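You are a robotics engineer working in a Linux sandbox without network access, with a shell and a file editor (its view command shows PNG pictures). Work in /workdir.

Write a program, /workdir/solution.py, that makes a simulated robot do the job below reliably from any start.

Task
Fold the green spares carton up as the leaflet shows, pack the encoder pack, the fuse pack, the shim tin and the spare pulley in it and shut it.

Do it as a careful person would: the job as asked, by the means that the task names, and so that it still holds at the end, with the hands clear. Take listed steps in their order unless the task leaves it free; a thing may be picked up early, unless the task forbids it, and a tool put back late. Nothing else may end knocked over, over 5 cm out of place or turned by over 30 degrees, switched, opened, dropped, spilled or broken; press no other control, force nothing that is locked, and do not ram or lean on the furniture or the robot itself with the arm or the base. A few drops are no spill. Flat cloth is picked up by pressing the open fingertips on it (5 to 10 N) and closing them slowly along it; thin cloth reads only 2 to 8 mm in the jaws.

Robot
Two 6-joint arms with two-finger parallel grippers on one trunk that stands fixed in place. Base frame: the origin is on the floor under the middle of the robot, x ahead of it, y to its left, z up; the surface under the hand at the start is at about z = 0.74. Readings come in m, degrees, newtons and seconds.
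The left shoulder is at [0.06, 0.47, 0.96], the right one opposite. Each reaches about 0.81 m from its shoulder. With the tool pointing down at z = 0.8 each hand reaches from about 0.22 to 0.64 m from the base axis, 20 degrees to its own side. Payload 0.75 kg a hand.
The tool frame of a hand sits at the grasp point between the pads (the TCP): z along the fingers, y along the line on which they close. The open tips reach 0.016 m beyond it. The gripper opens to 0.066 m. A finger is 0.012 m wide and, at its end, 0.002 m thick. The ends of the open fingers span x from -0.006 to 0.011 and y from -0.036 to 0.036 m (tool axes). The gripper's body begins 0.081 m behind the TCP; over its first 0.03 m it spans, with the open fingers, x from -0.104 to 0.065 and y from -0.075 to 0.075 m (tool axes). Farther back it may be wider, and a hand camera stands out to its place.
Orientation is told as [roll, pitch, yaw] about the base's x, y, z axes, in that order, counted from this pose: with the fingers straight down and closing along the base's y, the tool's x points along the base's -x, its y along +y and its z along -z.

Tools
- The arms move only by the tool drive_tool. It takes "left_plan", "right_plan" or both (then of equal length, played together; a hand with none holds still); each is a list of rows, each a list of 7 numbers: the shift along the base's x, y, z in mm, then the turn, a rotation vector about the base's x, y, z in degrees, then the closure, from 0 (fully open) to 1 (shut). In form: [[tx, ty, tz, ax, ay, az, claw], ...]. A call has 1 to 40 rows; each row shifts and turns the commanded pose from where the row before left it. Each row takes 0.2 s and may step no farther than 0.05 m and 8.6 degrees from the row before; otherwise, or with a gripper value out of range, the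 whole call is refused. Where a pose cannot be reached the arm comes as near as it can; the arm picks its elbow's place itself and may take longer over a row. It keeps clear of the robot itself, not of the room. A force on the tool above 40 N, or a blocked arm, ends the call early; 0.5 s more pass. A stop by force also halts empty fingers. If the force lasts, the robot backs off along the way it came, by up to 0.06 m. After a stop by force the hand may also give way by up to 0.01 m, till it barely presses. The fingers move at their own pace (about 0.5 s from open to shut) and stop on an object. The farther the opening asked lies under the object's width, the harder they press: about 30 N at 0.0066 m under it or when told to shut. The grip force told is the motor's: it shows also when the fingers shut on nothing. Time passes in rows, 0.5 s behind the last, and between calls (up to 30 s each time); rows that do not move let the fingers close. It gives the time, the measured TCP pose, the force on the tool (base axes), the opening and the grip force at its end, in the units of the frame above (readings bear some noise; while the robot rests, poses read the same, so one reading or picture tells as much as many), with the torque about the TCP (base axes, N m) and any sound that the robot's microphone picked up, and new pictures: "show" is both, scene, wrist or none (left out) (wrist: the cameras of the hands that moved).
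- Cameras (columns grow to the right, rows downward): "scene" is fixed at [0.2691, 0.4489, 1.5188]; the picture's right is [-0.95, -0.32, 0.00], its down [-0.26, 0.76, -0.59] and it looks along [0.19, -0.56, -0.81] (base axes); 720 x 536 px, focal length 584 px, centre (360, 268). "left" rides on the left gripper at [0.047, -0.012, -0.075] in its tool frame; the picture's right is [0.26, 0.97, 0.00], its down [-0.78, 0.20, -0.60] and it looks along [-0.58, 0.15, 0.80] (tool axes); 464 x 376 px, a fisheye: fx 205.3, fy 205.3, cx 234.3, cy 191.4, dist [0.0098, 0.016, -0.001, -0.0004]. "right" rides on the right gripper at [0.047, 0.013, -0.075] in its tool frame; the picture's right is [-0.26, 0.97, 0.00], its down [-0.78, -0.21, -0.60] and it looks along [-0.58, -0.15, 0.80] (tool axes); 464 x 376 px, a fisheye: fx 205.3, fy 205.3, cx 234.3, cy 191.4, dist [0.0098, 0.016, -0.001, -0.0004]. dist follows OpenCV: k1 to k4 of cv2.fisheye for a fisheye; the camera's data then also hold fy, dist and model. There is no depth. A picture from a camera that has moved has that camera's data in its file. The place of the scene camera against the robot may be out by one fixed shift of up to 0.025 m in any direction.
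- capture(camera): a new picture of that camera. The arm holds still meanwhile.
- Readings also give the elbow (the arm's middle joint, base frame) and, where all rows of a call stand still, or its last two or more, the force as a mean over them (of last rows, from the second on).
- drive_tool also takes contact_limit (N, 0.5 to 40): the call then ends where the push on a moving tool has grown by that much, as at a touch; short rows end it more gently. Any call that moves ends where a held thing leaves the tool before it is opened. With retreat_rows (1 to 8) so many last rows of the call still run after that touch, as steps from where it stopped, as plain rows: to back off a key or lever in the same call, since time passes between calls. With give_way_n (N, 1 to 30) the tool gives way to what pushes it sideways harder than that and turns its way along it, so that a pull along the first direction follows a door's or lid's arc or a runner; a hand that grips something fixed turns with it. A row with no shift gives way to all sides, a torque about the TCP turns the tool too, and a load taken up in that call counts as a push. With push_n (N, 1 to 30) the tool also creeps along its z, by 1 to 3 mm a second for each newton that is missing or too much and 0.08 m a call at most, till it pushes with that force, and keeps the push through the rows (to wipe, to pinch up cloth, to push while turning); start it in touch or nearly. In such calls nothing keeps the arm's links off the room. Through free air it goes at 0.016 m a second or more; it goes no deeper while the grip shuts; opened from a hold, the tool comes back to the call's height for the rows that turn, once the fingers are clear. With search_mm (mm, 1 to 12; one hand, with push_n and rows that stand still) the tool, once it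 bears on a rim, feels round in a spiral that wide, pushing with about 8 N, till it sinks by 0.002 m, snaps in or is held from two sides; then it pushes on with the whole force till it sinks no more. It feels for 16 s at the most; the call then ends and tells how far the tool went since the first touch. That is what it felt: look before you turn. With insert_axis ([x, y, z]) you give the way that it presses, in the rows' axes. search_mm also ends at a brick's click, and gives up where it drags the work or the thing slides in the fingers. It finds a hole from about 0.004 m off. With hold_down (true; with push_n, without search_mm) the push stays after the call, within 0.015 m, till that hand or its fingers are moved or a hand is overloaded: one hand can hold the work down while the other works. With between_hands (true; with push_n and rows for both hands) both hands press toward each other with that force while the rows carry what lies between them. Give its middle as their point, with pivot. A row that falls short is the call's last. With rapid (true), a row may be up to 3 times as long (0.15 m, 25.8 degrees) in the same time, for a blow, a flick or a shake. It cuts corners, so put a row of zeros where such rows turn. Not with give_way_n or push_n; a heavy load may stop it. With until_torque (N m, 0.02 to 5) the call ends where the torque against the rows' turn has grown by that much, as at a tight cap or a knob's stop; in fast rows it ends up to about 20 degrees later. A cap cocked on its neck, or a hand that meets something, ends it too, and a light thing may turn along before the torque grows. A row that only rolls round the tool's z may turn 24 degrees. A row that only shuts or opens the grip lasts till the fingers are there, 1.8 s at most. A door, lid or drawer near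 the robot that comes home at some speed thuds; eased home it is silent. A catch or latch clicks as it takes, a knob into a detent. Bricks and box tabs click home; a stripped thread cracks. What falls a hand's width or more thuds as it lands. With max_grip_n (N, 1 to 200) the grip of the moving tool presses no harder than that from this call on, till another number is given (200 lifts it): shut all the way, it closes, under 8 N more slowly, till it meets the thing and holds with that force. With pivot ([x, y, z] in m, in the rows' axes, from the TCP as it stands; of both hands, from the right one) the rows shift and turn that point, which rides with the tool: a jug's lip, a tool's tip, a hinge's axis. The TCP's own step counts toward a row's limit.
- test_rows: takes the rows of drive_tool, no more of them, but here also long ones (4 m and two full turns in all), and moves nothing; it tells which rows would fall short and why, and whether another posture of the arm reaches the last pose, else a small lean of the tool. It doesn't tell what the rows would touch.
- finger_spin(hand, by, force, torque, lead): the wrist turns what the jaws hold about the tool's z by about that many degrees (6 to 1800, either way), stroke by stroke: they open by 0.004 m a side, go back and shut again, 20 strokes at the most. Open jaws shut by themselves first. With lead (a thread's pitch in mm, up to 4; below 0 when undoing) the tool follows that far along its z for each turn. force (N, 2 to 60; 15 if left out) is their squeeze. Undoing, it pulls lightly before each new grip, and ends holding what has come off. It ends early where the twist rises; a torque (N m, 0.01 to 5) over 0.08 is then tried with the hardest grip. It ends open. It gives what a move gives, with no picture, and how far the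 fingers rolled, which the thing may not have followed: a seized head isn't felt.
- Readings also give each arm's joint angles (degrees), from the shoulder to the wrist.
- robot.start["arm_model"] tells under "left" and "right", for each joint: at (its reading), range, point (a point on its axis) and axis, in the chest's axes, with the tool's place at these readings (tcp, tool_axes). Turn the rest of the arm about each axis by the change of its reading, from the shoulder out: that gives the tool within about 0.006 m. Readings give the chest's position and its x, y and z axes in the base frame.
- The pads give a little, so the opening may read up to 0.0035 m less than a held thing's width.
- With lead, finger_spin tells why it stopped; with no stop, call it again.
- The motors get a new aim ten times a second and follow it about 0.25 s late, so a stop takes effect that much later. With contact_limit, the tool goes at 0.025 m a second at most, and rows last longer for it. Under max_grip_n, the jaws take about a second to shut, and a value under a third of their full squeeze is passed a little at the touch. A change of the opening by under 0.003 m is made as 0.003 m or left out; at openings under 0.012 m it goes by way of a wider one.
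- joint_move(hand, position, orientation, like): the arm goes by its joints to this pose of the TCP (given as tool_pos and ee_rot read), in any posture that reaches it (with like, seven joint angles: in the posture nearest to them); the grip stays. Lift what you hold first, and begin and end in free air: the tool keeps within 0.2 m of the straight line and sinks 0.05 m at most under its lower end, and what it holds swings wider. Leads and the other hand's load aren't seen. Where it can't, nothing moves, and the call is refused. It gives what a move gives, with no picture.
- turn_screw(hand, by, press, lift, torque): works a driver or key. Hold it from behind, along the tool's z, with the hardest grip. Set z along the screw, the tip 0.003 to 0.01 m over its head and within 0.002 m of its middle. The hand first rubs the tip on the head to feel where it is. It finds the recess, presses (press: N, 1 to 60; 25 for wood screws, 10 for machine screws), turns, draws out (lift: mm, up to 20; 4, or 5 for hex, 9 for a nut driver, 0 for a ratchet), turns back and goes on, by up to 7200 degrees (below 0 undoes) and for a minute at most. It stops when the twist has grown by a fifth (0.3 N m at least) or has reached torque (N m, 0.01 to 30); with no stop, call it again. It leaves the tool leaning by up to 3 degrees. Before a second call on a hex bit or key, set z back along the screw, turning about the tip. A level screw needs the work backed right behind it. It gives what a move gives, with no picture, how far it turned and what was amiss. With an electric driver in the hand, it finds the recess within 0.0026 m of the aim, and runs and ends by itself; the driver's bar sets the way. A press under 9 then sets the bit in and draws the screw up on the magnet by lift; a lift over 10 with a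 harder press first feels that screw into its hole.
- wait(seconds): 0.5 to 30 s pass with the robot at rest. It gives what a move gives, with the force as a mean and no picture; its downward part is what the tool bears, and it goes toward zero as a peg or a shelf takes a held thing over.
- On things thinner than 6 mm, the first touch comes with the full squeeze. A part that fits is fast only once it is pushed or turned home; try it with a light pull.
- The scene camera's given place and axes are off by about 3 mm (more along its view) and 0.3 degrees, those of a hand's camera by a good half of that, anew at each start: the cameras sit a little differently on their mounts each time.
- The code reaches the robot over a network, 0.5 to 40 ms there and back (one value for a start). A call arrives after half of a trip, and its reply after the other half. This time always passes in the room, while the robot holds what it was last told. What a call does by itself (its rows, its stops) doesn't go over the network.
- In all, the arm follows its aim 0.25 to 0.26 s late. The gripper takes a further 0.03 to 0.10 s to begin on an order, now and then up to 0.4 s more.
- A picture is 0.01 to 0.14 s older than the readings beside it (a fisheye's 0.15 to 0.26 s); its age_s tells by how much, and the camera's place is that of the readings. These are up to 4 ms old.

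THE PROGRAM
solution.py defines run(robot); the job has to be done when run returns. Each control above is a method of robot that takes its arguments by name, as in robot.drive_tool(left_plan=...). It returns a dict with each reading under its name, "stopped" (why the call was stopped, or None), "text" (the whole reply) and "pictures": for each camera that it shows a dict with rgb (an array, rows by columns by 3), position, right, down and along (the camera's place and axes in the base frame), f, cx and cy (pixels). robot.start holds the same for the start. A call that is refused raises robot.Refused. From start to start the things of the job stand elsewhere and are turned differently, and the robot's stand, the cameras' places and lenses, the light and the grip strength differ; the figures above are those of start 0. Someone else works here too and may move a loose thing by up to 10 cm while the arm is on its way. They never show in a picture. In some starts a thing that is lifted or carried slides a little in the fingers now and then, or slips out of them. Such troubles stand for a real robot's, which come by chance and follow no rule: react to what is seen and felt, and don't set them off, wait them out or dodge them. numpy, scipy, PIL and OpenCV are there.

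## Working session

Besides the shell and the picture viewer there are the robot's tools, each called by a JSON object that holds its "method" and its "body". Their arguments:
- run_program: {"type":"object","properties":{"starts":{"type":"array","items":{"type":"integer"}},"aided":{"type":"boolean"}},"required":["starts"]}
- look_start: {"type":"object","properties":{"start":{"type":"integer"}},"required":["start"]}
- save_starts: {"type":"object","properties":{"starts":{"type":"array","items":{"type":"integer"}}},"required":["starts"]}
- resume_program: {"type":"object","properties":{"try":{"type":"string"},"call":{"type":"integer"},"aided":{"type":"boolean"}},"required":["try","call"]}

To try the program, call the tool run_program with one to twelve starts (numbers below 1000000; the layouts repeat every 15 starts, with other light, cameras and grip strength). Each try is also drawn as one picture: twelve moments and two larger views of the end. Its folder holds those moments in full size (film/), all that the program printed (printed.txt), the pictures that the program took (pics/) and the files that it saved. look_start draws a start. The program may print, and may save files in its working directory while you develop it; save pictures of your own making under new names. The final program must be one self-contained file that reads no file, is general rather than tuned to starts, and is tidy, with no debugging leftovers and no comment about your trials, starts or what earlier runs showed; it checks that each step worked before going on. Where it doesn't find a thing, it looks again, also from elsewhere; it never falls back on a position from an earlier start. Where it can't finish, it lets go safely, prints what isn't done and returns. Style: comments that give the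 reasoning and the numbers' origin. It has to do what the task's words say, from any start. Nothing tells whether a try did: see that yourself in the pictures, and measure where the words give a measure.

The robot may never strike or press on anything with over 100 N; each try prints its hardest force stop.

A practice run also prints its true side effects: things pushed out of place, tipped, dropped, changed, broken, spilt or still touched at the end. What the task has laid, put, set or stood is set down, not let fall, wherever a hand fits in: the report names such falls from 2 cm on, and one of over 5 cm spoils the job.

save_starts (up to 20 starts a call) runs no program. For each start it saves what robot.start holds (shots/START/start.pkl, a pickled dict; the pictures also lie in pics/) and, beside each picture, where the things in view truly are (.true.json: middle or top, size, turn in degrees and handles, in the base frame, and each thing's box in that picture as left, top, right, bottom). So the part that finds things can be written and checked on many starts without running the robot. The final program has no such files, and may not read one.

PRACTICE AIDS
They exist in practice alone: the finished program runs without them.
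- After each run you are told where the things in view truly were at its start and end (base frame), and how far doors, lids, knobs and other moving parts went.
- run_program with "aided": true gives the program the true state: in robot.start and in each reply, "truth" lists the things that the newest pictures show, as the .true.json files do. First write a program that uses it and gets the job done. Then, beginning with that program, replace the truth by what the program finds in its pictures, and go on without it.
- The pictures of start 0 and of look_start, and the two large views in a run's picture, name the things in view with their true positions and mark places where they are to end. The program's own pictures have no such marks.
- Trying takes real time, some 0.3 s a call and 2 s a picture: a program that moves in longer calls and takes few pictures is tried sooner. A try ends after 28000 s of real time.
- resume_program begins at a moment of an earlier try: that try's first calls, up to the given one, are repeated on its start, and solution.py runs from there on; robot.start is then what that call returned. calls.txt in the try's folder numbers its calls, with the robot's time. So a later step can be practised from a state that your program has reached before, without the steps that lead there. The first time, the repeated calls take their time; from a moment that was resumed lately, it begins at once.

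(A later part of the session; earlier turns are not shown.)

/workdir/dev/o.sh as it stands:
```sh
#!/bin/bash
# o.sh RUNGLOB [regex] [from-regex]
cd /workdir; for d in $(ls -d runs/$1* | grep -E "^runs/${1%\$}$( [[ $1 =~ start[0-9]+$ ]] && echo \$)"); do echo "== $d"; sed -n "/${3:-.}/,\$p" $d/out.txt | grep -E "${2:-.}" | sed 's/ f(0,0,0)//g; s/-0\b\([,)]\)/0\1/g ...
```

{"method": "run_program", "body": {"starts": [30,31,35,37,38,44], "aided": true}}

```text
start 30: the program ran to its end; ended at 1292 s after 729 calls; force stops 2, the hardest at 42 N; side effects: none; picture: runs/098_start30/film.png
truly, at the start (base frame, m): green spares carton middle [0.386, 0.015, 0.741], turned -96.0 degrees; encoder pack middle [0.357, 0.216, 0.749], turned 75.0 degrees; green spares carton inside top [0.388, 0.015, 0.743], turned -96.0 degrees; fuse pack middle [0.584, -0.201, 0.749], turned 51.0 degrees; shim tin middle [0.363, -0.15, 0.749], turned -88.0 degrees; spare pulley middle [0.478, 0.217, 0.748], turned 172.0 degrees; green spares carton right front ear middle [0.29, -0.088, 0.741], turned to -0.0 degrees (shut 90.0, open 0.0); green spares carton right side middle [0.375, -0.097, 0.741], turned to 0.0 degrees (shut 90.0, open 0.0); green spares carton left front ear middle [0.314, 0.137, 0.741], turned to -0.0 degrees (shut 90.0, open 0.0); green spares carton right back ear middle [0.457, -0.106, 0.741], turned to 0.0 degrees (shut 90.0, open 0.0); green spares carton left side middle [0.398, 0.128, 0.741], turned to 0.0 degrees (shut 90.0, open 0.0); green spares carton front wall middle [0.304, 0.024, 0.741], turned to -0.0 degrees (shut 90.0, open 0.0); green spares carton wall top middle [0.279, 0.027, 0.741], turned to -0.0 degrees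 (shut 90.0, open 0.0); green spares carton inner wall middle [0.255, 0.029, 0.741], turned to 0.0 degrees (shut 90.0, open 0.0); green spares carton left back ear middle [0.48, 0.119, 0.741], turned to 0.0 degrees (shut 90.0, open 0.0); green spares carton back wall middle [0.469, 0.007, 0.741], turned to -0.0 degrees (shut 90.0, open 0.0)
truly, at the end (base frame, m): green spares carton inside top [0.388, -0.014, 0.743], turned -2.0 degrees; green spares carton wall top middle [0.385, -0.074, 0.785], turned to 83.9 degrees (shut 90.0, open 0.0); yellow tray middle [0.405, 0.32, 0.752], turned -180.0 degrees; green spares carton front wall middle [0.385, -0.078, 0.763], turned to 89.3 degrees (shut 90.0, open 0.0); green spares carton lid flap middle [0.386, -0.066, 0.767], turned to 86.7 degrees (shut 90.0, open 0.0); green spares carton back wall middle [0.39, 0.047, 0.763], turned to 87.1 degrees (shut 90.0, open 0.0); scrap tray middle [0.505, -0.32, 0.754], turned -90.0 degrees; green spares carton lid middle [0.388, -0.009, 0.785], turned to 92.8 degrees (shut 90.0, open 0.0); green spares carton right side middle [0.479, -0.02, 0.763], turned to 90.9 degrees (shut 90.0, open 0.0); green spares carton left lid wing middle [0.302, -0.008, 0.769], turned to 95.2 degrees (shut 90.0, open 0.0); green spares carton left side middle [0.297, -0.012, 0.763], turned to 91.1 degrees (shut 90.0, open 0.0); green wheel middle [0.455, -0.48, 0.901], turned -90.0 degrees; roller spacer middle [0.455, -0.48, 0.92], turned -90.0 degrees; roller bearing middle [0.455, -0.48, 0.937], turned -90.0 degrees; roller thumb nut middle [0.455, -0.48, 0.95], turned -90.0 degrees; orange wheel middle [0.455, -0.48, 0.863], turned -90.0 degrees
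truly, parts that move: green spares carton right front ear turns from 90 (shut) to 0 (open) degrees: -0 at the start, -76 to 139.1 on the way, 89.6 at the end; green spares carton right side turns from 90 (shut) to 0 (open) degrees: 0 at the start, 0 to 160.5 on the way, 90.9 at the end; green spares carton left front ear turns from 90 (shut) to 0 (open) degrees: -0 at the start, -76.1 to 144.6 on the way, 89.6 at the end; green spares carton right back ear turns from 90 (shut) to 0 (open) degrees: 0 at the start, -76 to 157.1 on the way, 90.1 at the end; green spares carton left side turns from 90 (shut) to 0 (open) degrees: 0 at the start, 0 to 159.8 on the way, 91.1 at the end; green spares carton front wall turns from 90 (shut) to 0 (open) degrees: -0 at the start, -0 to 90.7 on the way, 89.3 at the end; green spares carton wall top turns from 90 (shut) to 0 (open) degrees: -0 at the start, -0 to 98.1 on the way, 83.9 at the end; green spares carton inner wall turns from 90 (shut) to 0 (open) degrees: 0 at the start, 0 to 109.2 on the way, 95.1 at the end

start 31: the program ran to its end; ended at 1098 s after 623 calls; force stops 0; side effects: none; picture: runs/098_start31/film.png
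truly, at the start (base frame, m): green spares carton middle [0.362, 0.058, 0.741], turned -95.0 degrees; encoder pack middle [0.614, 0.195, 0.749], turned 67.0 degrees; green spares carton inside top [0.363, 0.058, 0.743], turned -95.0 degrees; fuse pack middle [0.483, -0.163, 0.749], turned -27.0 degrees; shim tin middle [0.281, -0.13, 0.749], turned 125.0 degrees; spare pulley middle [0.265, 0.32, 0.748], turned 142.0 degrees; green spares carton right front ear middle [0.267, -0.048, 0.741], turned to -0.0 degrees (shut 90.0, open 0.0); green spares carton right side middle [0.352, -0.055, 0.741], turned to 0.0 degrees (shut 90.0, open 0.0); green spares carton front wall middle [0.279, 0.064, 0.741], turned to -0.0 degrees (shut 90.0, open 0.0); green spares carton wall top middle [0.254, 0.066, 0.741], turned to -0.0 degrees (shut 90.0, open 0.0); green spares carton inner wall middle [0.23, 0.068, 0.741], turned to -0.0 degrees (shut 90.0, open 0.0); green spares carton right back ear middle [0.435, -0.062, 0.741], turned to 0.0 degrees (shut 90.0, open 0.0); green spares carton back wall middle [0.445, 0.051, 0.741], turned to -0.0 degrees (shut 90.0, open 0.0); green spares carton left side middle [0.371, 0.17, 0.741], turned to 0.0 degrees (shut 90.0, open 0.0); green spares carton left front ear middle [0.286, 0.177, 0.741], turned to -0.0 degrees (shut 90.0, open 0.0); green spares carton right lid wing middle [0.517, -0.058, 0.741], turned to 0.0 degrees (shut 90.0, open 0.0)
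truly, at the end (base frame, m): green spares carton inside top [0.388, -0.027, 0.743], turned -1.0 degrees; green spares carton wall top middle [0.387, -0.087, 0.785], turned to 83.3 degrees (shut 90.0, open 0.0); green spares carton front wall middle [0.387, -0.09, 0.763], turned to 89.4 degrees (shut 90.0, open 0.0); green spares carton inner wall middle [0.387, -0.083, 0.764], turned to 95.6 degrees (shut 90.0, open 0.0); green spares carton lid flap middle [0.387, -0.079, 0.768], turned to 86.9 degrees (shut 90.0, open 0.0); scrap tray middle [0.505, -0.27, 0.754], turned -90.0 degrees; green spares carton lid middle [0.388, -0.021, 0.785], turned to 92.6 degrees (shut 90.0, open 0.0); green spares carton back wall middle [0.389, 0.034, 0.763], turned to 87.1 degrees (shut 90.0, open 0.0); yellow tray middle [0.405, 0.37, 0.752], turned -180.0 degrees; green wheel middle [0.455, -0.43, 0.901], turned -90.0 degrees; roller spacer middle [0.455, -0.43, 0.92], turned -90.0 degrees; roller spacer middle [0.455, -0.43, 0.882], turned -90.0 degrees; roller bearing middle [0.455, -0.43, 0.937], turned -90.0 degrees; orange wheel middle [0.455, -0.43, 0.863], turned -90.0 degrees; roller spacer middle [0.455, -0.43, 0.845], turned -90.0 degrees; green wheel middle [0.455, -0.43, 0.826], turned -90.0 degrees
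truly, parts that move: green spares carton right front ear turns from 90 (shut) to 0 (open) degrees: -0 at the start, -77.3 to 142.1 on the way, 89.6 at the end; green spares carton right side turns from 90 (shut) to 0 (open) degrees: 0 at the start, 0 to 160.4 on the way, 91.2 at the end; green spares carton front wall turns from 90 (shut) to 0 (open) degrees: -0 at the start, -0 to 90.7 on the way, 89.4 at the end; green spares carton wall top turns from 90 (shut) to 0 (open) degrees: -0 at the start, -0 to 98.4 on the way, 83.3 at the end; green spares carton inner wall turns from 90 (shut) to 0 (open) degrees: -0 at the start, -0 to 109.6 on the way, 95.6 at the end; green spares carton right back ear turns from 90 (shut) to 0 (open) degrees: 0 at the start, -77.3 to 163.4 on the way, 89.8 at the end; green spares carton back wall turns from 90 (shut) to 0 (open) degrees: -0 at the start, -0.1 to 90.7 on the way, 87.1 at the end; green spares carton left side turns from 90 (shut) to 0 (open) degrees: 0 at the start, 0 to 160.7 on the way, 91.7 at the end

start 35: the program ran to its end; ended at 1133 s after 641 calls; force stops 0; side effects: none; picture: runs/098_start35/film.png
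truly, at the start (base frame, m): green spares carton middle [0.387, 0.055, 0.741], turned -110.0 degrees; encoder pack middle [0.444, 0.228, 0.749], turned -24.0 degrees; green spares carton inside top [0.389, 0.055, 0.743], turned -110.0 degrees; fuse pack middle [0.524, -0.185, 0.749], turned 56.0 degrees; shim tin middle [0.347, -0.206, 0.749], turned -114.0 degrees; spare pulley middle [0.584, 0.209, 0.748], turned -45.0 degrees; green spares carton left front ear middle [0.345, 0.19, 0.741], turned to -0.0 degrees (shut 90.0, open 0.0); green spares carton left side middle [0.425, 0.162, 0.741], turned to 0.0 degrees (shut 90.0, open 0.0); yellow tray middle [0.405, 0.32, 0.752], turned -180.0 degrees; green spares carton front wall middle [0.309, 0.083, 0.741], turned to -0.0 degrees (shut 90.0, open 0.0); green spares carton right side middle [0.349, -0.051, 0.741], turned to 0.0 degrees (shut 90.0, open 0.0); green spares carton wall top middle [0.285, 0.092, 0.741], turned to -0.0 degrees (shut 90.0, open 0.0); green spares carton left back ear middle [0.503, 0.134, 0.741], turned to 0.0 degrees (shut 90.0, open 0.0); green spares carton inner wall middle [0.262, 0.1, 0.741], turned to 0.0 degrees (shut 90.0, open 0.0); green spares carton right back ear middle [0.427, -0.079, 0.741], turned to 0.0 degrees (shut 90.0, open 0.0); green spares carton right front ear middle [0.269, -0.023, 0.741], turned to -0.0 degrees (shut 90.0, open 0.0)
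truly, at the end (base frame, m): green spares carton middle [0.386, -0.027, 0.741], turned 2.0 degrees; green spares carton inside top [0.386, -0.025, 0.743], turned 2.0 degrees; green spares carton wall top middle [0.388, -0.085, 0.785], turned to 83.6 degrees (shut 90.0, open 0.0); green spares carton front wall middle [0.388, -0.089, 0.763], turned to 89.3 degrees (shut 90.0, open 0.0); yellow tray middle [0.405, 0.32, 0.752], turned -180.0 degrees; green spares carton lid flap middle [0.388, -0.077, 0.761], turned to 83.7 degrees (shut 90.0, open 0.0); scrap tray middle [0.505, -0.32, 0.754], turned -90.0 degrees; green spares carton back wall middle [0.385, 0.036, 0.763], turned to 87.4 degrees (shut 90.0, open 0.0); green spares carton lid middle [0.386, -0.02, 0.781], turned to 95.8 degrees (shut 90.0, open 0.0); green spares carton right side middle [0.477, -0.024, 0.763], turned to 91.1 degrees (shut 90.0, open 0.0); green spares carton left side middle [0.295, -0.029, 0.763], turned to 91.3 degrees (shut 90.0, open 0.0); green spares carton left lid wing middle [0.301, -0.024, 0.766], turned to 98.2 degrees (shut 90.0, open 0.0); green wheel middle [0.455, -0.48, 0.901], turned -90.0 degrees; roller spacer middle [0.455, -0.48, 0.92], turned -90.0 degrees; orange wheel middle [0.455, -0.48, 0.863], turned -90.0 degrees; roller spacer middle [0.455, -0.48, 0.845], turned -90.0 degrees
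truly, parts that move: green spares carton left front ear turns from 90 (shut) to 0 (open) degrees: -0 at the start, -76.6 to 143.3 on the way, 89.6 at the end; green spares carton left side turns from 90 (shut) to 0 (open) degrees: 0 at the start, 0 to 160 on the way, 91.3 at the end; green spares carton front wall turns from 90 (shut) to 0 (open) degrees: -0 at the start, -0 to 90.7 on the way, 89.3 at the end; green spares carton right side turns from 90 (shut) to 0 (open) degrees: 0 at the start, 0 to 159.9 on the way, 91.1 at the end; green spares carton wall top turns from 90 (shut) to 0 (open) degrees: -0 at the start, -0 to 98.3 on the way, 83.6 at the end; green spares carton left back ear turns from 90 (shut) to 0 (open) degrees: 0 at the start, -76.5 to 164.7 on the way, 89.8 at the end; green spares carton inner wall turns from 90 (shut) to 0 (open) degrees: 0 at the start, 0 to 108.8 on the way, 95.4 at the end; green spares carton right back ear turns from 90 (shut) to 0 (open) degrees: 0 at the start, -76.3 to 162.6 on the way, 89.4 at the end

start 37: the program ran to its end; ended at 1063 s after 616 calls; force stops 0; side effects: none; picture: runs/098_start37/film.png
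truly, at the start (base frame, m): green spares carton middle [0.378, 0.119, 0.741], turned -90.0 degrees; encoder pack middle [0.292, 0.309, 0.749], turned -34.0 degrees; green spares carton inside top [0.38, 0.119, 0.743], turned -90.0 degrees; fuse pack middle [0.341, -0.165, 0.749], turned 42.0 degrees; shim tin middle [0.561, -0.067, 0.749], turned 93.0 degrees; spare pulley middle [0.551, 0.32, 0.748], turned 26.0 degrees; green spares carton right front ear middle [0.293, 0.005, 0.741], turned to -0.0 degrees (shut 90.0, open 0.0); green spares carton right side middle [0.379, 0.006, 0.741], turned to 0.0 degrees (shut 90.0, open 0.0); green spares carton wall top middle [0.27, 0.118, 0.741], turned to -0.0 degrees (shut 90.0, open 0.0); green spares carton front wall middle [0.295, 0.118, 0.741], turned to -0.0 degrees (shut 90.0, open 0.0); green spares carton left front ear middle [0.292, 0.231, 0.741], turned to -0.0 degrees (shut 90.0, open 0.0); green spares carton left side middle [0.377, 0.232, 0.741], turned to 0.0 degrees (shut 90.0, open 0.0); green spares carton inner wall middle [0.245, 0.118, 0.741], turned to 0.0 degrees (shut 90.0, open 0.0); green spares carton right back ear middle [0.461, 0.006, 0.741], turned to 0.0 degrees (shut 90.0, open 0.0); green spares carton left back ear middle [0.46, 0.232, 0.741], turned to 0.0 degrees (shut 90.0, open 0.0); yellow tray middle [0.405, 0.42, 0.752], turned -180.0 degrees
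truly, at the end (base frame, m): green spares carton inside top [0.389, -0.024, 0.743], turned 0.0 degrees; green spares carton wall top middle [0.389, -0.084, 0.785], turned to 83.3 degrees (shut 90.0, open 0.0); green spares carton front wall middle [0.389, -0.088, 0.763], turned to 89.4 degrees (shut 90.0, open 0.0); green spares carton inner wall middle [0.389, -0.08, 0.764], turned to 95.6 degrees (shut 90.0, open 0.0); green spares carton lid flap middle [0.389, -0.076, 0.766], turned to 86.2 degrees (shut 90.0, open 0.0); scrap tray middle [0.505, -0.22, 0.754], turned -90.0 degrees; green wheel middle [0.455, -0.38, 0.901], turned -90.0 degrees; roller spacer middle [0.455, -0.38, 0.92], turned -90.0 degrees; roller spacer middle [0.455, -0.38, 0.882], turned -90.0 degrees; roller bearing middle [0.455, -0.38, 0.937], turned -90.0 degrees; orange wheel middle [0.455, -0.38, 0.863], turned -90.0 degrees; roller thumb nut middle [0.455, -0.38, 0.95], turned -90.0 degrees; green spares carton lid middle [0.389, -0.019, 0.784], turned to 93.4 degrees (shut 90.0, open 0.0); roller spacer middle [0.455, -0.38, 0.845], turned -90.0 degrees; green wheel middle [0.455, -0.38, 0.826], turned -90.0 degrees; roller spacer middle [0.455, -0.38, 0.807], turned -90.0 degrees
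truly, parts that move: green spares carton right front ear turns from 90 (shut) to 0 (open) degrees: -0 at the start, -78.9 to 145.2 on the way, 89.6 at the end; green spares carton right side turns from 90 (shut) to 0 (open) degrees: 0 at the start, 0 to 160.8 on the way, 90.4 at the end; green spares carton wall top turns from 90 (shut) to 0 (open) degrees: -0 at the start, -0 to 98.5 on the way, 83.3 at the end; green spares carton front wall turns from 90 (shut) to 0 (open) degrees: -0 at the start, -0 to 90.7 on the way, 89.4 at the end; green spares carton left front ear turns from 90 (shut) to 0 (open) degrees: -0 at the start, -78.9 to 136.3 on the way, 89.6 at the end; green spares carton left side turns from 90 (shut) to 0 (open) degrees: 0 at the start, 0 to 160.8 on the way, 91.2 at the end; green spares carton inner wall turns from 90 (shut) to 0 (open) degrees: 0 at the start, 0 to 110.3 on the way, 95.6 at the end; green spares carton right back ear turns from 90 (shut) to 0 (open) degrees: 0 at the start, -78.9 to 164.5 on the way, 89.8 at the end

start 38: the program ran to its end; ended at 1072 s after 597 calls; force stops 0; side effects: none; picture: runs/098_start38/film.png
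truly, at the start (base frame, m): green spares carton middle [0.36, 0.066, 0.741], turned -88.0 degrees; encoder pack middle [0.38, 0.245, 0.749], turned -176.0 degrees; green spares carton inside top [0.362, 0.066, 0.743], turned -88.0 degrees; fuse pack middle [0.467, -0.102, 0.749], turned 11.0 degrees; shim tin middle [0.394, -0.143, 0.749], turned -23.0 degrees; spare pulley middle [0.497, 0.239, 0.748], turned -131.0 degrees; yellow tray middle [0.405, 0.37, 0.752], turned -180.0 degrees; green spares carton left back ear middle [0.439, 0.182, 0.741], turned to 0.0 degrees (shut 90.0, open 0.0); green spares carton left side middle [0.356, 0.179, 0.741], turned to 0.0 degrees (shut 90.0, open 0.0); green spares carton left lid wing middle [0.52, 0.175, 0.741], turned to 0.0 degrees (shut 90.0, open 0.0); green spares carton left front ear middle [0.271, 0.176, 0.741], turned to -0.0 degrees (shut 90.0, open 0.0); green spares carton right front ear middle [0.279, -0.05, 0.741], turned to -0.0 degrees (shut 90.0, open 0.0); stamp middle [0.275, 0.5, 0.764], turned 90.0 degrees; green spares carton right side middle [0.364, -0.047, 0.741], turned to 0.0 degrees (shut 90.0, open 0.0); green spares carton back wall middle [0.443, 0.069, 0.741], turned to -0.0 degrees (shut 90.0, open 0.0); green spares carton front wall middle [0.277, 0.063, 0.741], turned to -0.0 degrees (shut 90.0, open 0.0)
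truly, at the end (base frame, m): green spares carton inside top [0.395, -0.02, 0.743], turned -2.0 degrees; green spares carton wall top middle [0.393, -0.08, 0.785], turned to 83.6 degrees (shut 90.0, open 0.0); green spares carton front wall middle [0.393, -0.083, 0.763], turned to 89.4 degrees (shut 90.0, open 0.0); green spares carton inner wall middle [0.393, -0.076, 0.764], turned to 95.4 degrees (shut 90.0, open 0.0); green spares carton lid flap middle [0.393, -0.072, 0.765], turned to 85.7 degrees (shut 90.0, open 0.0); scrap tray middle [0.505, -0.27, 0.754], turned -90.0 degrees; green spares carton back wall middle [0.397, 0.041, 0.763], turned to 87.3 degrees (shut 90.0, open 0.0); yellow tray middle [0.405, 0.37, 0.752], turned -180.0 degrees; green spares carton lid middle [0.395, -0.014, 0.783], turned to 93.9 degrees (shut 90.0, open 0.0); green wheel middle [0.455, -0.43, 0.901], turned -90.0 degrees; roller spacer middle [0.455, -0.43, 0.92], turned -90.0 degrees; roller spacer middle [0.455, -0.43, 0.882], turned -90.0 degrees; roller bearing middle [0.455, -0.43, 0.937], turned -90.0 degrees; orange wheel middle [0.455, -0.43, 0.863], turned -90.0 degrees; roller thumb nut middle [0.455, -0.43, 0.95], turned -90.0 degrees; roller spacer middle [0.455, -0.43, 0.845], turned -90.0 degrees
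truly, parts that move: green spares carton left back ear turns from 90 (shut) to 0 (open) degrees: 0 at the start, -76.7 to 161.8 on the way, 90.8 at the end; green spares carton left side turns from 90 (shut) to 0 (open) degrees: 0 at the start, 0 to 160.2 on the way, 91.5 at the end; green spares carton left lid wing turns from 90 (shut) to 0 (open) degrees: 0 at the start, 0 to 170.9 on the way, 98.5 at the end; green spares carton left front ear turns from 90 (shut) to 0 (open) degrees: -0 at the start, -76.8 to 140.5 on the way, 89.6 at the end; green spares carton right front ear turns from 90 (shut) to 0 (open) degrees: -0 at the start, -78.6 to 139.8 on the way, 89.6 at the end; green spares carton right side turns from 90 (shut) to 0 (open) degrees: 0 at the start, -0.1 to 160.6 on the way, 91.7 at the end; green spares carton back wall turns from 90 (shut) to 0 (open) degrees: -0 at the start, -0.3 to 90.7 on the way, 87.3 at the end; green spares carton front wall turns from 90 (shut) to 0 (open) degrees: -0 at the start, -0 to 90.7 on the way, 89.4 at the end

start 44: the program ran to its end; ended at 1072 s after 595 calls; force stops 0; side effects: none; picture: runs/098_start44/film.png
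truly, at the start (base frame, m): green spares carton middle [0.374, 0.015, 0.741], turned -94.0 degrees; encoder pack middle [0.345, 0.214, 0.749], turned 73.0 degrees; green spares carton inside top [0.376, 0.015, 0.743], turned -94.0 degrees; fuse pack middle [0.414, -0.17, 0.749], turned -75.0 degrees; shim tin middle [0.313, -0.155, 0.749], turned 166.0 degrees; spare pulley middle [0.634, 0.177, 0.748], turned 143.0 degrees; green spares carton right side middle [0.366, -0.098, 0.741], turned to 0.0 degrees (shut 90.0, open 0.0); green spares carton right front ear middle [0.281, -0.092, 0.741], turned to -0.0 degrees (shut 90.0, open 0.0); green spares carton right back ear middle [0.449, -0.104, 0.741], turned to 0.0 degrees (shut 90.0, open 0.0); green spares carton left front ear middle [0.297, 0.133, 0.741], turned to -0.0 degrees (shut 90.0, open 0.0); green spares carton front wall middle [0.291, 0.02, 0.741], turned to -0.0 degrees (shut 90.0, open 0.0); green spares carton left side middle [0.382, 0.128, 0.741], turned to 0.0 degrees (shut 90.0, open 0.0); green spares carton wall top middle [0.266, 0.022, 0.741], turned to -0.0 degrees (shut 90.0, open 0.0); green spares carton inner wall middle [0.242, 0.024, 0.741], turned to 0.0 degrees (shut 90.0, open 0.0); green spares carton back wall middle [0.457, 0.009, 0.741], turned to -0.0 degrees (shut 90.0, open 0.0); green spares carton right lid wing middle [0.531, -0.099, 0.741], turned to 0.0 degrees (shut 90.0, open 0.0)
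truly, at the end (base frame, m): green spares carton middle [0.387, -0.028, 0.741], turned -2.0 degrees; green spares carton inside top [0.387, -0.026, 0.743], turned -2.0 degrees; green spares carton wall top middle [0.385, -0.086, 0.785], turned to 83.2 degrees (shut 90.0, open 0.0); green spares carton front wall middle [0.385, -0.09, 0.763], turned to 89.4 degrees (shut 90.0, open 0.0); green spares carton inner wall middle [0.385, -0.082, 0.764], turned to 95.7 degrees (shut 90.0, open 0.0); green spares carton lid flap middle [0.385, -0.078, 0.767], turned to 86.3 degrees (shut 90.0, open 0.0); yellow tray middle [0.405, 0.32, 0.752], turned -180.0 degrees; scrap tray middle [0.505, -0.32, 0.754], turned -90.0 degrees; green spares carton back wall middle [0.389, 0.035, 0.763], turned to 87.1 degrees (shut 90.0, open 0.0); green spares carton lid middle [0.387, -0.021, 0.784], turned to 93.2 degrees (shut 90.0, open 0.0); green spares carton right side middle [0.479, -0.031, 0.763], turned to 89.7 degrees (shut 90.0, open 0.0); green spares carton left lid wing middle [0.302, -0.02, 0.768], turned to 97.6 degrees (shut 90.0, open 0.0); green spares carton left side middle [0.296, -0.025, 0.763], turned to 91.3 degrees (shut 90.0, open 0.0); green wheel middle [0.455, -0.48, 0.901], turned -90.0 degrees; roller spacer middle [0.455, -0.48, 0.882], turned -90.0 degrees; roller bearing middle [0.455, -0.48, 0.937], turned -90.0 degrees
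truly, parts that move: green spares carton right side turns from 90 (shut) to 0 (open) degrees: 0 at the start, 0 to 160.4 on the way, 89.7 at the end; green spares carton right front ear turns from 90 (shut) to 0 (open) degrees: -0 at the start, -77.8 to 141 on the way, 89.5 at the end; green spares carton right back ear turns from 90 (shut) to 0 (open) degrees: 0 at the start, -77.7 to 159.3 on the way, 89.3 at the end; green spares carton left front ear turns from 90 (shut) to 0 (open) degrees: -0 at the start, -78.9 to 138.5 on the way, 89.6 at the end; green spares carton front wall turns from 90 (shut) to 0 (open) degrees: -0 at the start, -0 to 90.7 on the way, 89.4 at the end; green spares carton left side turns from 90 (shut) to 0 (open) degrees: 0 at the start, 0 to 160.7 on the way, 91.3 at the end; green spares carton wall top turns from 90 (shut) to 0 (open) degrees: -0 at the start, -0 to 98.4 on the way, 83.2 at the end; green spares carton inner wall turns from 90 (shut) to 0 (open) degrees: 0 at the start, 0 to 108.5 on the way, 95.7 at the end
```

```bash
cd /workdir; W=190 dev/o.sh 098 "Again|FAIL|CRASH|40 N|STOP|END"; W=170 dev/o.sh 098 "fold_tuck|end\+30" | grep ">>\|=="
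```

```text
== runs/098_start30
[483] press_tabs_home:1654 L(-55,-59,50) e(0.0,0.0,0.0) F(1,1,1) w0/0 STOP stopped in row 12 (left hand): the force on the tool passed its limit at 41 N (the readings are from after the stop
Again Trying to roll the inner wall in and lock it: stopped in row 12 (left hand): the force on the tool passed its limit at 41 N (the readings are from after the stop); the commanded pose i
[513] press_tabs_home:1654 L(-54,-59,50) e(0.0,0.0,0.0) F(2,3,-1) w0/0 STOP stopped in row 11 (left hand): the force on the tool passed its limit at 42 N (the readings are from after the sto
Again Trying to roll the inner wall in and lock it: stopped in row 11 (left hand): the force on the tool passed its limit at 42 N (the readings are from after the stop); the commanded pose i
Again Trying to fold the left wing: the left wing stands at 65 degrees only fold_wing:1866 check_fold:1412
Again Trying to pack the shim tin: the shim tin is not in the fingers pack:1938 put_in:1947 pick_up:1203
[1048] put_back:2155 R(311,-252,63) e(0.0,0.0,0.0) F(-1,-1,-1) w16/0 STOP stopped in row 7 (right hand): the held thing left the tool; the commanded pose is now the measured one 
Again Trying to pack the shim tin: the shim tin is not in the fingers pack:1938 put_in:1947 pick_up:1203
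END t=1292 calls=729 pics=112 real=1326 cpu=52 from 06:10:42
== runs/098_start31
[412] roll_inner_wall:1642 R(-45,55,8) e(0.0,0.0,0.0) F(0,-1,1) w36/3 L(61,-22,7) e(0.0,0.0,0.0) F(-5,-2,2) w66/0 STOP stopped in row 1 (right hand): the held thing left the tool; the comman
Again Trying to fold the right back ear in: the right back ear stands at 86 degrees only fold_back_ear:1714 check_fold:1412
END t=1098 calls=623 pics=91 real=1154 cpu=40 from 06:10:42
== runs/098_start35
[51] lay_aside:1265 R(300,-254,48) e(0.0,0.0,0.0) F(0,-1,0) w25/0 STOP stopped in row 7 (right hand): the held thing left the tool; the commanded pose is now the measured one 
Again Trying to clear a place: stopped in row 7 (right hand): the held thing left the tool; the commanded pose is now the measured one make_room:1286 lay_aside:1265 glide:955
[465] roll_inner_wall:1642 R(-44,54,8) e(0.0,0.0,0.0) F(-1,2,0) w35/3 L(63,-22,6) e(0.0,0.0,0.0) F(-2,-1,2) w66/0 STOP stopped in row 1 (right hand): the held thing left the tool; the comman
Again Trying to pack the fuse pack: the fuse pack is not in the fingers pack:1938 put_in:1947 pick_up:1203
END t=1133 calls=641 pics=98 real=1162 cpu=42 from 06:10:52
== runs/098_start37
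END t=1063 calls=616 pics=96 real=1112 cpu=39 from 06:10:42
== runs/098_start38
[392] roll_inner_wall:1642 R(-45,54,7) e(0.0,0.0,0.0) F(-3,5,0) w36/3 L(58,-28,7) e(0.0,0.0,0.0) F(-1,-2,2) w66/0 STOP stopped in row 1 (right hand): the held thing left the tool; the comman
Again Trying to fold the right back ear in: the right back ear stands at 86 degrees only fold_back_ear:1714 check_fold:1412
END t=1072 calls=597 pics=90 real=1124 cpu=40 from 06:10:52
== runs/098_start44
[435] roll_inner_wall:1642 R(-46,55,7) e(0.0,0.0,0.0) F(2,-6,2) w35/4 L(56,-27,6) e(0.0,0.0,0.0) F(2,1,4) w66/0 STOP stopped in row 1 (right hand): the held thing left the tool; the commande
END t=1072 calls=595 pics=87 real=1119 cpu=37 from 06:10:42
== runs/098_start30
   >> #76 fold_tuck:1875 l m0.90 fix(-1.8,-0.9,4.9,-0.2,-1.0,-0.7) true (383,-103,88) est (6.6,-0.8,1.6)  lbe=87 rbe=92 fw=89~86 bw=15 llw=96 rlw=100 lf=71
   >> #111 end+30 true (388,-16,88) est None  lbe=89 rbe=90 wt=84 iw=95 bw=87 l=93 llw=96 rlw=99 lf=87
== runs/098_start31
   >> #63 fold_tuck:1875 l m0.86 fix(-0.2,-0.6,2.6,-0.1,-0.9,-1.0) true (385,-108,91) est (0.8,-1.4,-0.9)  lbe=88 rbe=94 bw=14 llw=96 rlw=101 lf=72
   >> #90 end+30 true (388,-29,89) est None  lbe=89 rbe=90 wt=83 iw=96 bw=87 l=93 llw=96 rlw=100 lf=87
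== runs/098_start35
   >> #66 fold_tuck:1875 l m0.76 fix(1.6,2.2,-0.1,1.5,1.0,-0.4) true (380,-112,90) est (-0.6,1.2,0.2)  lbe=92 rbe=92 bw=15 llw=99 rlw=103 lf=64
   >> #97 end+30 true (386,-27,92) est None  lbe=90 rbe=89 wt=84 iw=95 bw=87 l=96 llw=99 rlw=102 lf=84
== runs/098_start37
   >> #67 fold_tuck:1875 l m0.90 fix(-1.7,-0.2,1.5,0.1,-1.7,-1.0) true (382,-83,90) est (2.8,-0.5,0.6)  lbe=87 rbe=94 wt=86 bw=16 llw=94 rlw=103 lf=71
   >> #95 end+30 true (389,-26,90) est None  lbe=89 rbe=90 wt=83 iw=96 bw=87 l=93 llw=93 rlw=103 lf=86
== runs/098_start38
   >> #62 fold_tuck:1875 l m0.67* fix(0.6,0.1,-2.3,2.2,0.9,-0.2) true (382,-103,89) est (3.3,-3.7,0.9)  lbe=91 rbe=93 bw=14 llw=99 rlw=96 lf=68~73
   >> #89 end+30 true (395,-21,88) est None  lbe=91 rbe=91 wt=84 iw=95 bw=87 l=94 llw=98 rlw=96 lf=86
== runs/098_start44
   >> #59 fold_tuck:1875 l m0.69* fix(-0.8,-1.2,-2.7,0.2,-2.7,1.9) true (379,-111,90) est (4.7,4.7,0.7)  lbe=86 rbe=88 fw=89~85 wt=87 bw=15 llw=98 rlw=99 lf=68~73
   >> #86 end+30 true (387,-28,88) est None  lbe=89 rbe=89 wt=83 iw=96 bw=87 l=93 llw=98 rlw=98 lf=86
```

```bash
cd /workdir; grep -n "" runs/098_start30/out.txt | sed -n '/roll_inner_wall/,/MARK locked/p' | cut -c1-210 | sed 's/ f(0,0,0)//g' | head -70; sed -n '/^def roll_inner_wall/,$p' src/f_front.py
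```

```text
243:[453] roll_inner_wall:1635 R(-150,54,82) e(0.1,-1.6,0.5) F(-3,7,1) w24/0 
244:   >> #36 roll_inner_wall:1635 r m0.73 fix(0.9,-4.0,4.1,2.5,1.6,-2.0) true (392,3,-5) est (6.6,-1.4,1.3)  ls=92 rs=92 lfe=88 rfe=88~83 lbe=-43 rbe=-30~-41 fw=50
245:[454] roll_inner_wall:1636 R(-149,55,52) e(1.0,-1.1,1.4) F(-1,4,3) w24/0 
246:[456] roll_inner_wall:1636 R(-149,55,52) e(1.1,-1.2,1.1) F(-1,1,1) w24/0 
247:[458] roll_inner_wall:1638 R(-99,56,80) e(2.0,0.1,0.7) f(2,0,0) F(-5,8,1) w24/0 
248:[459] roll_inner_wall:1640 R(-98,58,81) e(4.0,1.7,0.1) f(3,0,0) F(4,-11,-5) w56/0 L(53,-27,7) e(-0.1,-0.2,0.1) f(-1,0,-15) F(9,5,14) w66/0 
249:[460] roll_inner_wall:1640 R(-84,59,82) e(5.4,2.7,0.7) f(4,-0,-1) F(-7,9,0) w56/0 L(53,-27,7) e(-0.2,-0.2,0.1) f(-2,0,-15) F(3,2,13) w66/0 
250:[460] roll_inner_wall:1640 R(-72,57,75) e(2.1,1.4,-2.3) f(4,-1,-4) F(-8,10,3) w56/0 L(53,-27,7) e(-0.2,-0.3,0.1) f(-2,1,-15) F(4,2,13) w66/0 
251:[461] roll_inner_wall:1640 R(-65,57,68) e(-1.3,0.9,-2.2) f(2,-0,-3) F(-7,9,5) w56/0 L(53,-27,7) e(-0.2,-0.3,0.1) f(-1,0,-15) F(5,4,14) w66/0 
252:[462] roll_inner_wall:1640 R(-59,56,58) e(-3.1,0.5,-1.3) f(0,-0,-4) F(-5,8,6) w56/0 L(53,-27,7) e(-0.2,-0.3,0.1) f(0,1,-15) F(4,4,13) w66/0 
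253:[462] roll_inner_wall:1640 R(-56,55,46) e(-3.3,-0.7,-1.0) f(0,-1,-5) F(-5,8,8) w56/0 L(53,-27,7) e(-0.2,-0.4,0.1) f(1,1,-15) F(4,3,13) w66/0 
254:[463] roll_inner_wall:1640 R(-56,53,37) e(-2.4,-2.6,-1.4) f(-1,-1,-6) F(1,-1,8) w56/0 L(53,-27,7) e(-0.1,-0.4,0.1) f(1,2,-15) F(8,6,13) w66/0 
255:[464] roll_inner_wall:1640 R(-59,54,30) e(-3.3,-1.6,-1.5) f(-2,1,-4) F(2,-3,6) w56/0 L(53,-27,7) e(-0.2,-0.3,0.2) f(2,1,-15) F(2,3,14) w66/0 
256:[465] roll_inner_wall:1642 R(-54,56,33) e(6.2,-0.3,4.3) f(2,0,-1) F(4,-10,-1) w42/0 L(52,-27,7) e(-0.4,-0.5,0.1) f(0,1,-15) F(-3,-1,13) w66/0 
257:[466] roll_inner_wall:1642 R(-50,58,23) e(1.5,2.2,-1.0) f(2,0,-5) F(-2,3,4) w37/1 L(53,-28,8) e(-0.2,-0.9,0.2) f(1,2,-15) F(7,3,13) w66/0 
258:[467] roll_inner_wall:1642 R(-47,56,20) e(-0.5,0.9,0.8) f(2,0,-4) F(-7,9,7) w37/2 L(53,-28,8) e(-0.1,-0.9,0.2) f(1,2,-15) F(-3,-2,14) w66/0 
259:[468] roll_inner_wall:1642 R(-47,54,14) e(-3.3,-0.8,0.2) f(2,0,-4) F(-8,7,8) w38/3 L(53,-28,8) e(-0.1,-0.9,0.2) f(2,3,-15) F(-5,-3,14) w66/0 
260:[469] roll_inner_wall:1642 R(-47,54,10) e(-3.5,-1.5,1.4) f(2,0,-3) F(-5,4,8) w38/4 L(53,-28,7) e(0.0,-0.8,0.1) f(2,3,-15) F(-5,-4,14) w66/0 
261:[470] roll_inner_wall:1642 R(-48,54,7) e(-2.6,-1.4,0.7) f(2,0,-3) F(-2,-4,6) w36/5 L(53,-28,7) e(0.1,-0.7,0.1) f(2,4,-15) F(4,1,15) w66/0 
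262:[472] pinch:927 R(-59,56,6) e(2.1,-0.3,1.4) f(0,0,-0) F(8,-11,-5) w8/26 
263:[474] let_go:1340 L(53,-27,15) e(-0.9,-0.8,-1.9) F(9,7,-6) w66/0 
264:[475] let_go:1341 L(54,-40,89) e(-0.1,-3.5,-0.9) F(10,7,-5) w66/0 
265:[479] press_tabs_home:1652 L(-55,-60,80) e(0.7,0.3,0.2) F(8,7,-3) w66/0 
266:   >> #37 press_tabs_home:1652 l m0.90 fix(-0.6,-0.1,2.5,-0.8,-0.7,-0.3) true (393,1,-5) est (2.4,1.5,2.0)  lbe=-43 rbe=-30~-41 wt=71~75 iw=109~105
267:[480] press_tabs_home:1653 L(-55,-59,54) e(1.4,0.9,-0.8) F(2,1,3) w0/26 
268:[483] press_tabs_home:1654 L(-55,-59,50) e(0.0,0.0,0.0) F(1,1,1) w0/0 STOP stopped in row 12 (left hand): the force on the tool passed its limit at 41 N (the readings are from after the stop); the 
269:Again Trying to roll the inner wall in and lock it: stopped in row 12 (left hand): the force on the tool passed its limit at 41 N (the readings are from after the stop); the commanded pose is now the measur
270:[484] clear_hands:2165 R(-60,55,6) e(0.0,-0.4,-0.7) F(4,-7,3) w8/26 L(-55,-60,49) e(0.1,-0.8,-1.8) F(6,5,4) w0/0 
271:[486] clear_hands:2172 R(-61,58,73) e(-0.6,1.8,-3.3) F(0,-1,-6) w22/0 
272:[488] clear_hands:2172 L(-58,-88,109) e(-1.9,-3.8,-5.1) F(6,5,-4) w0/0 
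273:[493] survey:1085 L(350,193,239) e(-0.1,3.1,-1.5) F(0,-0,-4) w66/0 R(348,-194,238) e(-2.2,-3.7,-2.2) F(6,7,0) w66/0 
274:[498] work_from:1355 R(15,195,149) e(-0.7,-2.3,-1.4) F(1,-0,3) w66/0 L(-17,-201,147) e(0.4,0.5,-3.1) F(1,0,5) w66/0 
275:[502] lock_front:1675 R(-59,52,75) e(-0.5,-4.0,0.2) F(-0,0,3) w40/0 
276:   >> #40 lock_front:1675 r m0.82 fix(3.2,-4.0,4.8,1.7,1.8,-2.5) true (391,2,-5) est (6.8,-7.1,0.5)  lbe=-43 rbe=-30~-40 wt=82 iw=97
277:[503] lock_front:1676 R(-58,55,54) e(0.2,-1.4,0.1) F(2,-4,0) w40/0 
278:[505] lock_front:1677 R(-58,57,5) e(-0.3,1.1,-1.4) F(-3,5,6) w40/0 
279:[507] pinch:927 R(-56,57,5) e(2.0,0.7,-1.3) F(-1,1,6) w8/33 
280:[509] press_tabs_home:1652 L(-57,-60,81) e(-0.7,-0.1,0.6) F(-6,-6,1) w66/0 
281:   >> #41 press_tabs_home:1652 l m0.88 fix(-0.5,-1.9,3.1,-1.0,-0.8,-0.5) true (395,2,-6) est (3.1,-2.6,2.3)  lbe=-43 rbe=-30~-40 wt=83~75 iw=98~105
282:[510] press_tabs_home:1653 L(-56,-61,55) e(0.4,-0.7,0.4) F(2,1,4) w0/25 
283:[513] press_tabs_home:1654 L(-54,-59,50) e(0.0,0.0,0.0) F(2,3,-1) w0/0 STOP stopped in row 11 (left hand): the force on the tool passed its limit at 42 N (the readings are from after the stop); the
284:Again Trying to roll the inner wall in and lock it: stopped in row 11 (left hand): the force on the tool passed its limit at 42 N (the readings are from after the stop); the commanded pose is now the measur
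285:[514] clear_hands:2165 R(-57,60,4) e(0.0,-0.1,-0.2) F(3,-6,4) w8/33 L(-54,-60,49) e(-0.2,-1.5,-1.5) F(5,5,3) w0/0 
286:[516] clear_hands:2172 R(-58,61,71) e(-1.1,1.3,-3.0) F(1,-0,-5) w22/0 
287:[519] clear_hands:2172 L(-57,-89,110) e(-2.0,-4.4,-4.2) F(7,6,-4) w0/0 
288:[523] survey:1085 L(349,193,238) e(-0.9,2.5,-1.5) F(1,-1,-5) w66/0 R(349,-190,238) e(-1.0,0.2,-1.8) F(6,7,0) w66/0 
289:[528] work_from:1355 R(11,199,149) e(-2.8,-0.4,-1.2) F(1,-0,3) w66/0 L(-20,-201,148) e(1.5,-1.8,-2.2) F(2,0,4) w66/0 
290:[532] lock_front:1675 R(-58,55,75) e(0.2,-1.3,-0.1) F(0,-1,3) w40/0 
291:   >> #44 lock_front:1675 r m0.85 fix(2.5,-3.4,5.4,2.0,1.7,-2.4) true (395,3,-6) est (5.9,-6.4,1.1)  lbe=-43 rbe=-30~-40 wt=84~80 iw=95~100
292:[533] lock_front:1676 R(-56,56,54) e(2.1,0.2,0.2) F(1,-2,2) w40/0 
293:[534] lock_front:1676 R(-58,57,53) e(0.5,1.4,-0.8) F(-1,3,1) w40/0 
294:[536] lock_front:1677 R(-59,55,7) e(-0.9,-1.3,1.0) F(1,-2,2) w40/0 
295:[538] pinch:927 R(-58,56,6) e(-0.5,0.1,-0.5) F(-3,7,4) w8/33 
296:[540] press_tabs_home:1652 L(-58,-61,78) e(-1.9,-0.6,-1.8) F(-7,-6,0) w66/0 
297:   >> #45 press_tabs_home:1652 l m0.90 fix(-0.7,-2.2,2.9,-0.8,-0.8,-0.5) true (396,3,-6) est (3.1,-1.1,1.7)  lbe=-43 rbe=-30~-40 wt=85~75 iw=96~105
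298:[541] press_tabs_home:1653 L(-56,-59,52) e(0.3,1.1,-3.0) F(2,1,4) w0/26 
299:[542] press_tabs_home:1653 L(-56,-60,51) e(0.5,-0.4,-3.5) F(7,7,-4) w0/25 
300:[543] press_tabs_home:1653 L(-56,-60,55) e(-0.2,-0.2,-0.2) F(6,6,-4) w0/26 
301:[546] press_tabs_home:1654 L(-56,-60,48) e(0.0,-0.5,2.1) f(0,0,-26) F(3,4,33) w0/26 
302:[548] press_tabs_home:1655 R(-58,59,5) e(-1.4,-1.1,-0.9) F(-0,-1,4) w20/0 
303:[550] press_tabs_home:1657 L(-57,-61,61) e(-0.8,-0.7,2.9) F(0,0,-6) w0/25 
304:[552] press_tabs_home:1658 R(-59,60,73) e(-0.8,0.2,-1.8) F(0,-0,-5) w20/0 L(-57,-90,102) e(-0.6,0.3,2.5) F(7,6,-4) w66/0 
305:   >> #46 lock_front:1685 r m0.83 fix(2.7,-2.9,3.6,2.3,1.7,-2.2) true (396,3,-6) est (3.4,-3.3,1.4)  lbe=-43 rbe=-30~-40
306:MARK locked call 322 t 553.1
def roll_inner_wall(bot):
    """One finger rolls the inner wall over; the other comes down outside the front wall.
    Returns the force that keeps them down."""
    arm, v, R = bot.near, PINCHED_AT, rz(90)
    bot.carton.angles.update({'left side': 89, 'right side': 89})
    hold(bot, 60, -25, 15)
    start = bot.carton.angles['front wall']
    bent = bot.carton.angles['wall top'] + bot.carton.angles['inner wall']  # if it has sprung back out
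    rest, arm.tip = start + bent, BETWEEN

    def roll(angle, force=0, drag=0, back=0):
        """`angle` is the sum of the three creases."""
        front = np.interp(angle, (rest, 90 + 1.6 * bent), (start, 90))
        top = min(angle - front, 92)
        at, on = touch('inner wall', {'front wall': front, 'wall top': top, 'inner wall': angle - front - top},
                       -141 - max(0, 90 - angle) / 5, v, R, (-1,))
        width = 24 if angle < 85 else 56  # narrow near the robot's platform
        force = force * min(1, (angle - rest) / 40) * on + drag * np.cross((0, -1, 0), on)
        return To(at - back * on - (width / 2, 0, 0), R, width, force)

    def sink(u, z, width, force):
        """`u` is the inner finger's. The wall's end gets past it in jaws over 47 mm wide, so they narrow first."""
        return To((u - width / 2, v, z), R, width, (2, 0, -force))

    first = roll(rest, back=7 + bent / 4)
    bot.approach(arm, [To(first.at + (0, 20, 55), R, first.width), To(first.at + (0, 0, 30))])
    bot.glide([first], within=2)
    bot.carton.angles.update(SPRUNG_BACK)
    bot.move([roll(a, 2.5) for a in np.r_[rest, np.arange(rest + 10, 82, 10)]], step=12)
    rolls = (88, 3), (100, 5), (120, 6), (140, 6), (160, 6), (178, 7, 1), (195, 8, 2), (208, 8, 3)
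    extra = bot.servo([roll(*r) for r in rolls if r[0] > rest + 5])
    sinks = (-39, 29, 42, 6), (-33, 24, 37, 6), (-28, 19, 37, 6), (-25, 14, 37, 6), (-25, 9, 37, 4), (-27, 6, 36, 3)
    return bot.servo([sink(*s) for s in sinks], extra, (0, 0, 1))


def press_tabs_home(bot):
    """With the wall still pinched, the far hand presses on its top; the tabs click into their
    slots as the pinch opens."""
    near, far = bot.near, bot.far
    let_go(bot)
    bot.carton.angles.update({'left side': 90, 'right side': 90, 'left front ear': 90, 'right front ear': 90,
                              'front wall': 90, 'wall top': 75, 'inner wall': 105})
    bot.approach(far, [To((-56, -60, 80), rx(20), OPEN)])
    bot.glide(far=[To((-56, -60, 55), width=0)], within=2)
    bot.move(far=[To((-56, -60, 46), force=-f * UP) for f in (4, 4, 12, 20, 26)], step=4, rest=2)
    bot.move([To(width=20)], rest=3)
    here = far.at
    bot.move(far=[To(here), To(here + 10 * UP)], step=5)
    bot.glide([To(near.at + 70 * UP)], [To((-56, -90, 100), width=OPEN)], step=20)
    if not bot.clicked:
        bot.carton.angles.update(SPRUNG_BACK)
        raise Trouble('the tabs have not clicked')


def lock_front(bot):
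    lay_out(bot, ASTRAY)
    arm = bot.near
    if bot.carton.angles['front wall'] < 78:
        bot.clicked = False
        square_sides(bot)
        press = roll_inner_wall(bot)
        foot = To((arm.at[0] - 14, PINCHED_AT, 5), width=0, force=press)
    else:  # after a mishap, with the inner wall jammed on the base or already home
        arm.tip, foot = BETWEEN, To((-58, PINCHED_AT, 6), width=0)
        bot.carton.angles.update({'wall top': 80, 'inner wall': 100})
        bot.approach(arm, [To((-58, PINCHED_AT, 105), rz(90), 40), To((-58, PINCHED_AT, 75))])
        bot.glide([To((-58, PINCHED_AT, 54))], within=2)
        bot.move([To(foot.at)], step=8)
    bot.pinch(arm, [foot], 'double wall')  # at its foot, the jaws bring the tabs over their slots
    if arm.at[2] > 16:
        raise Trouble('the inner wall has slipped past the finger')
    bot.carton.pose[:2] += arm.frame.axes[:2, 0] * (arm.at[0] + 63 - arm.opening / 2)
    bot.use(bot.side, on_carton=True)
    press_tabs_home(bot)
    bot.carton.angles.update({'wall top': 90, 'inner wall': 90})
    check_fold(bot, 'front wall', 90, 82)
```

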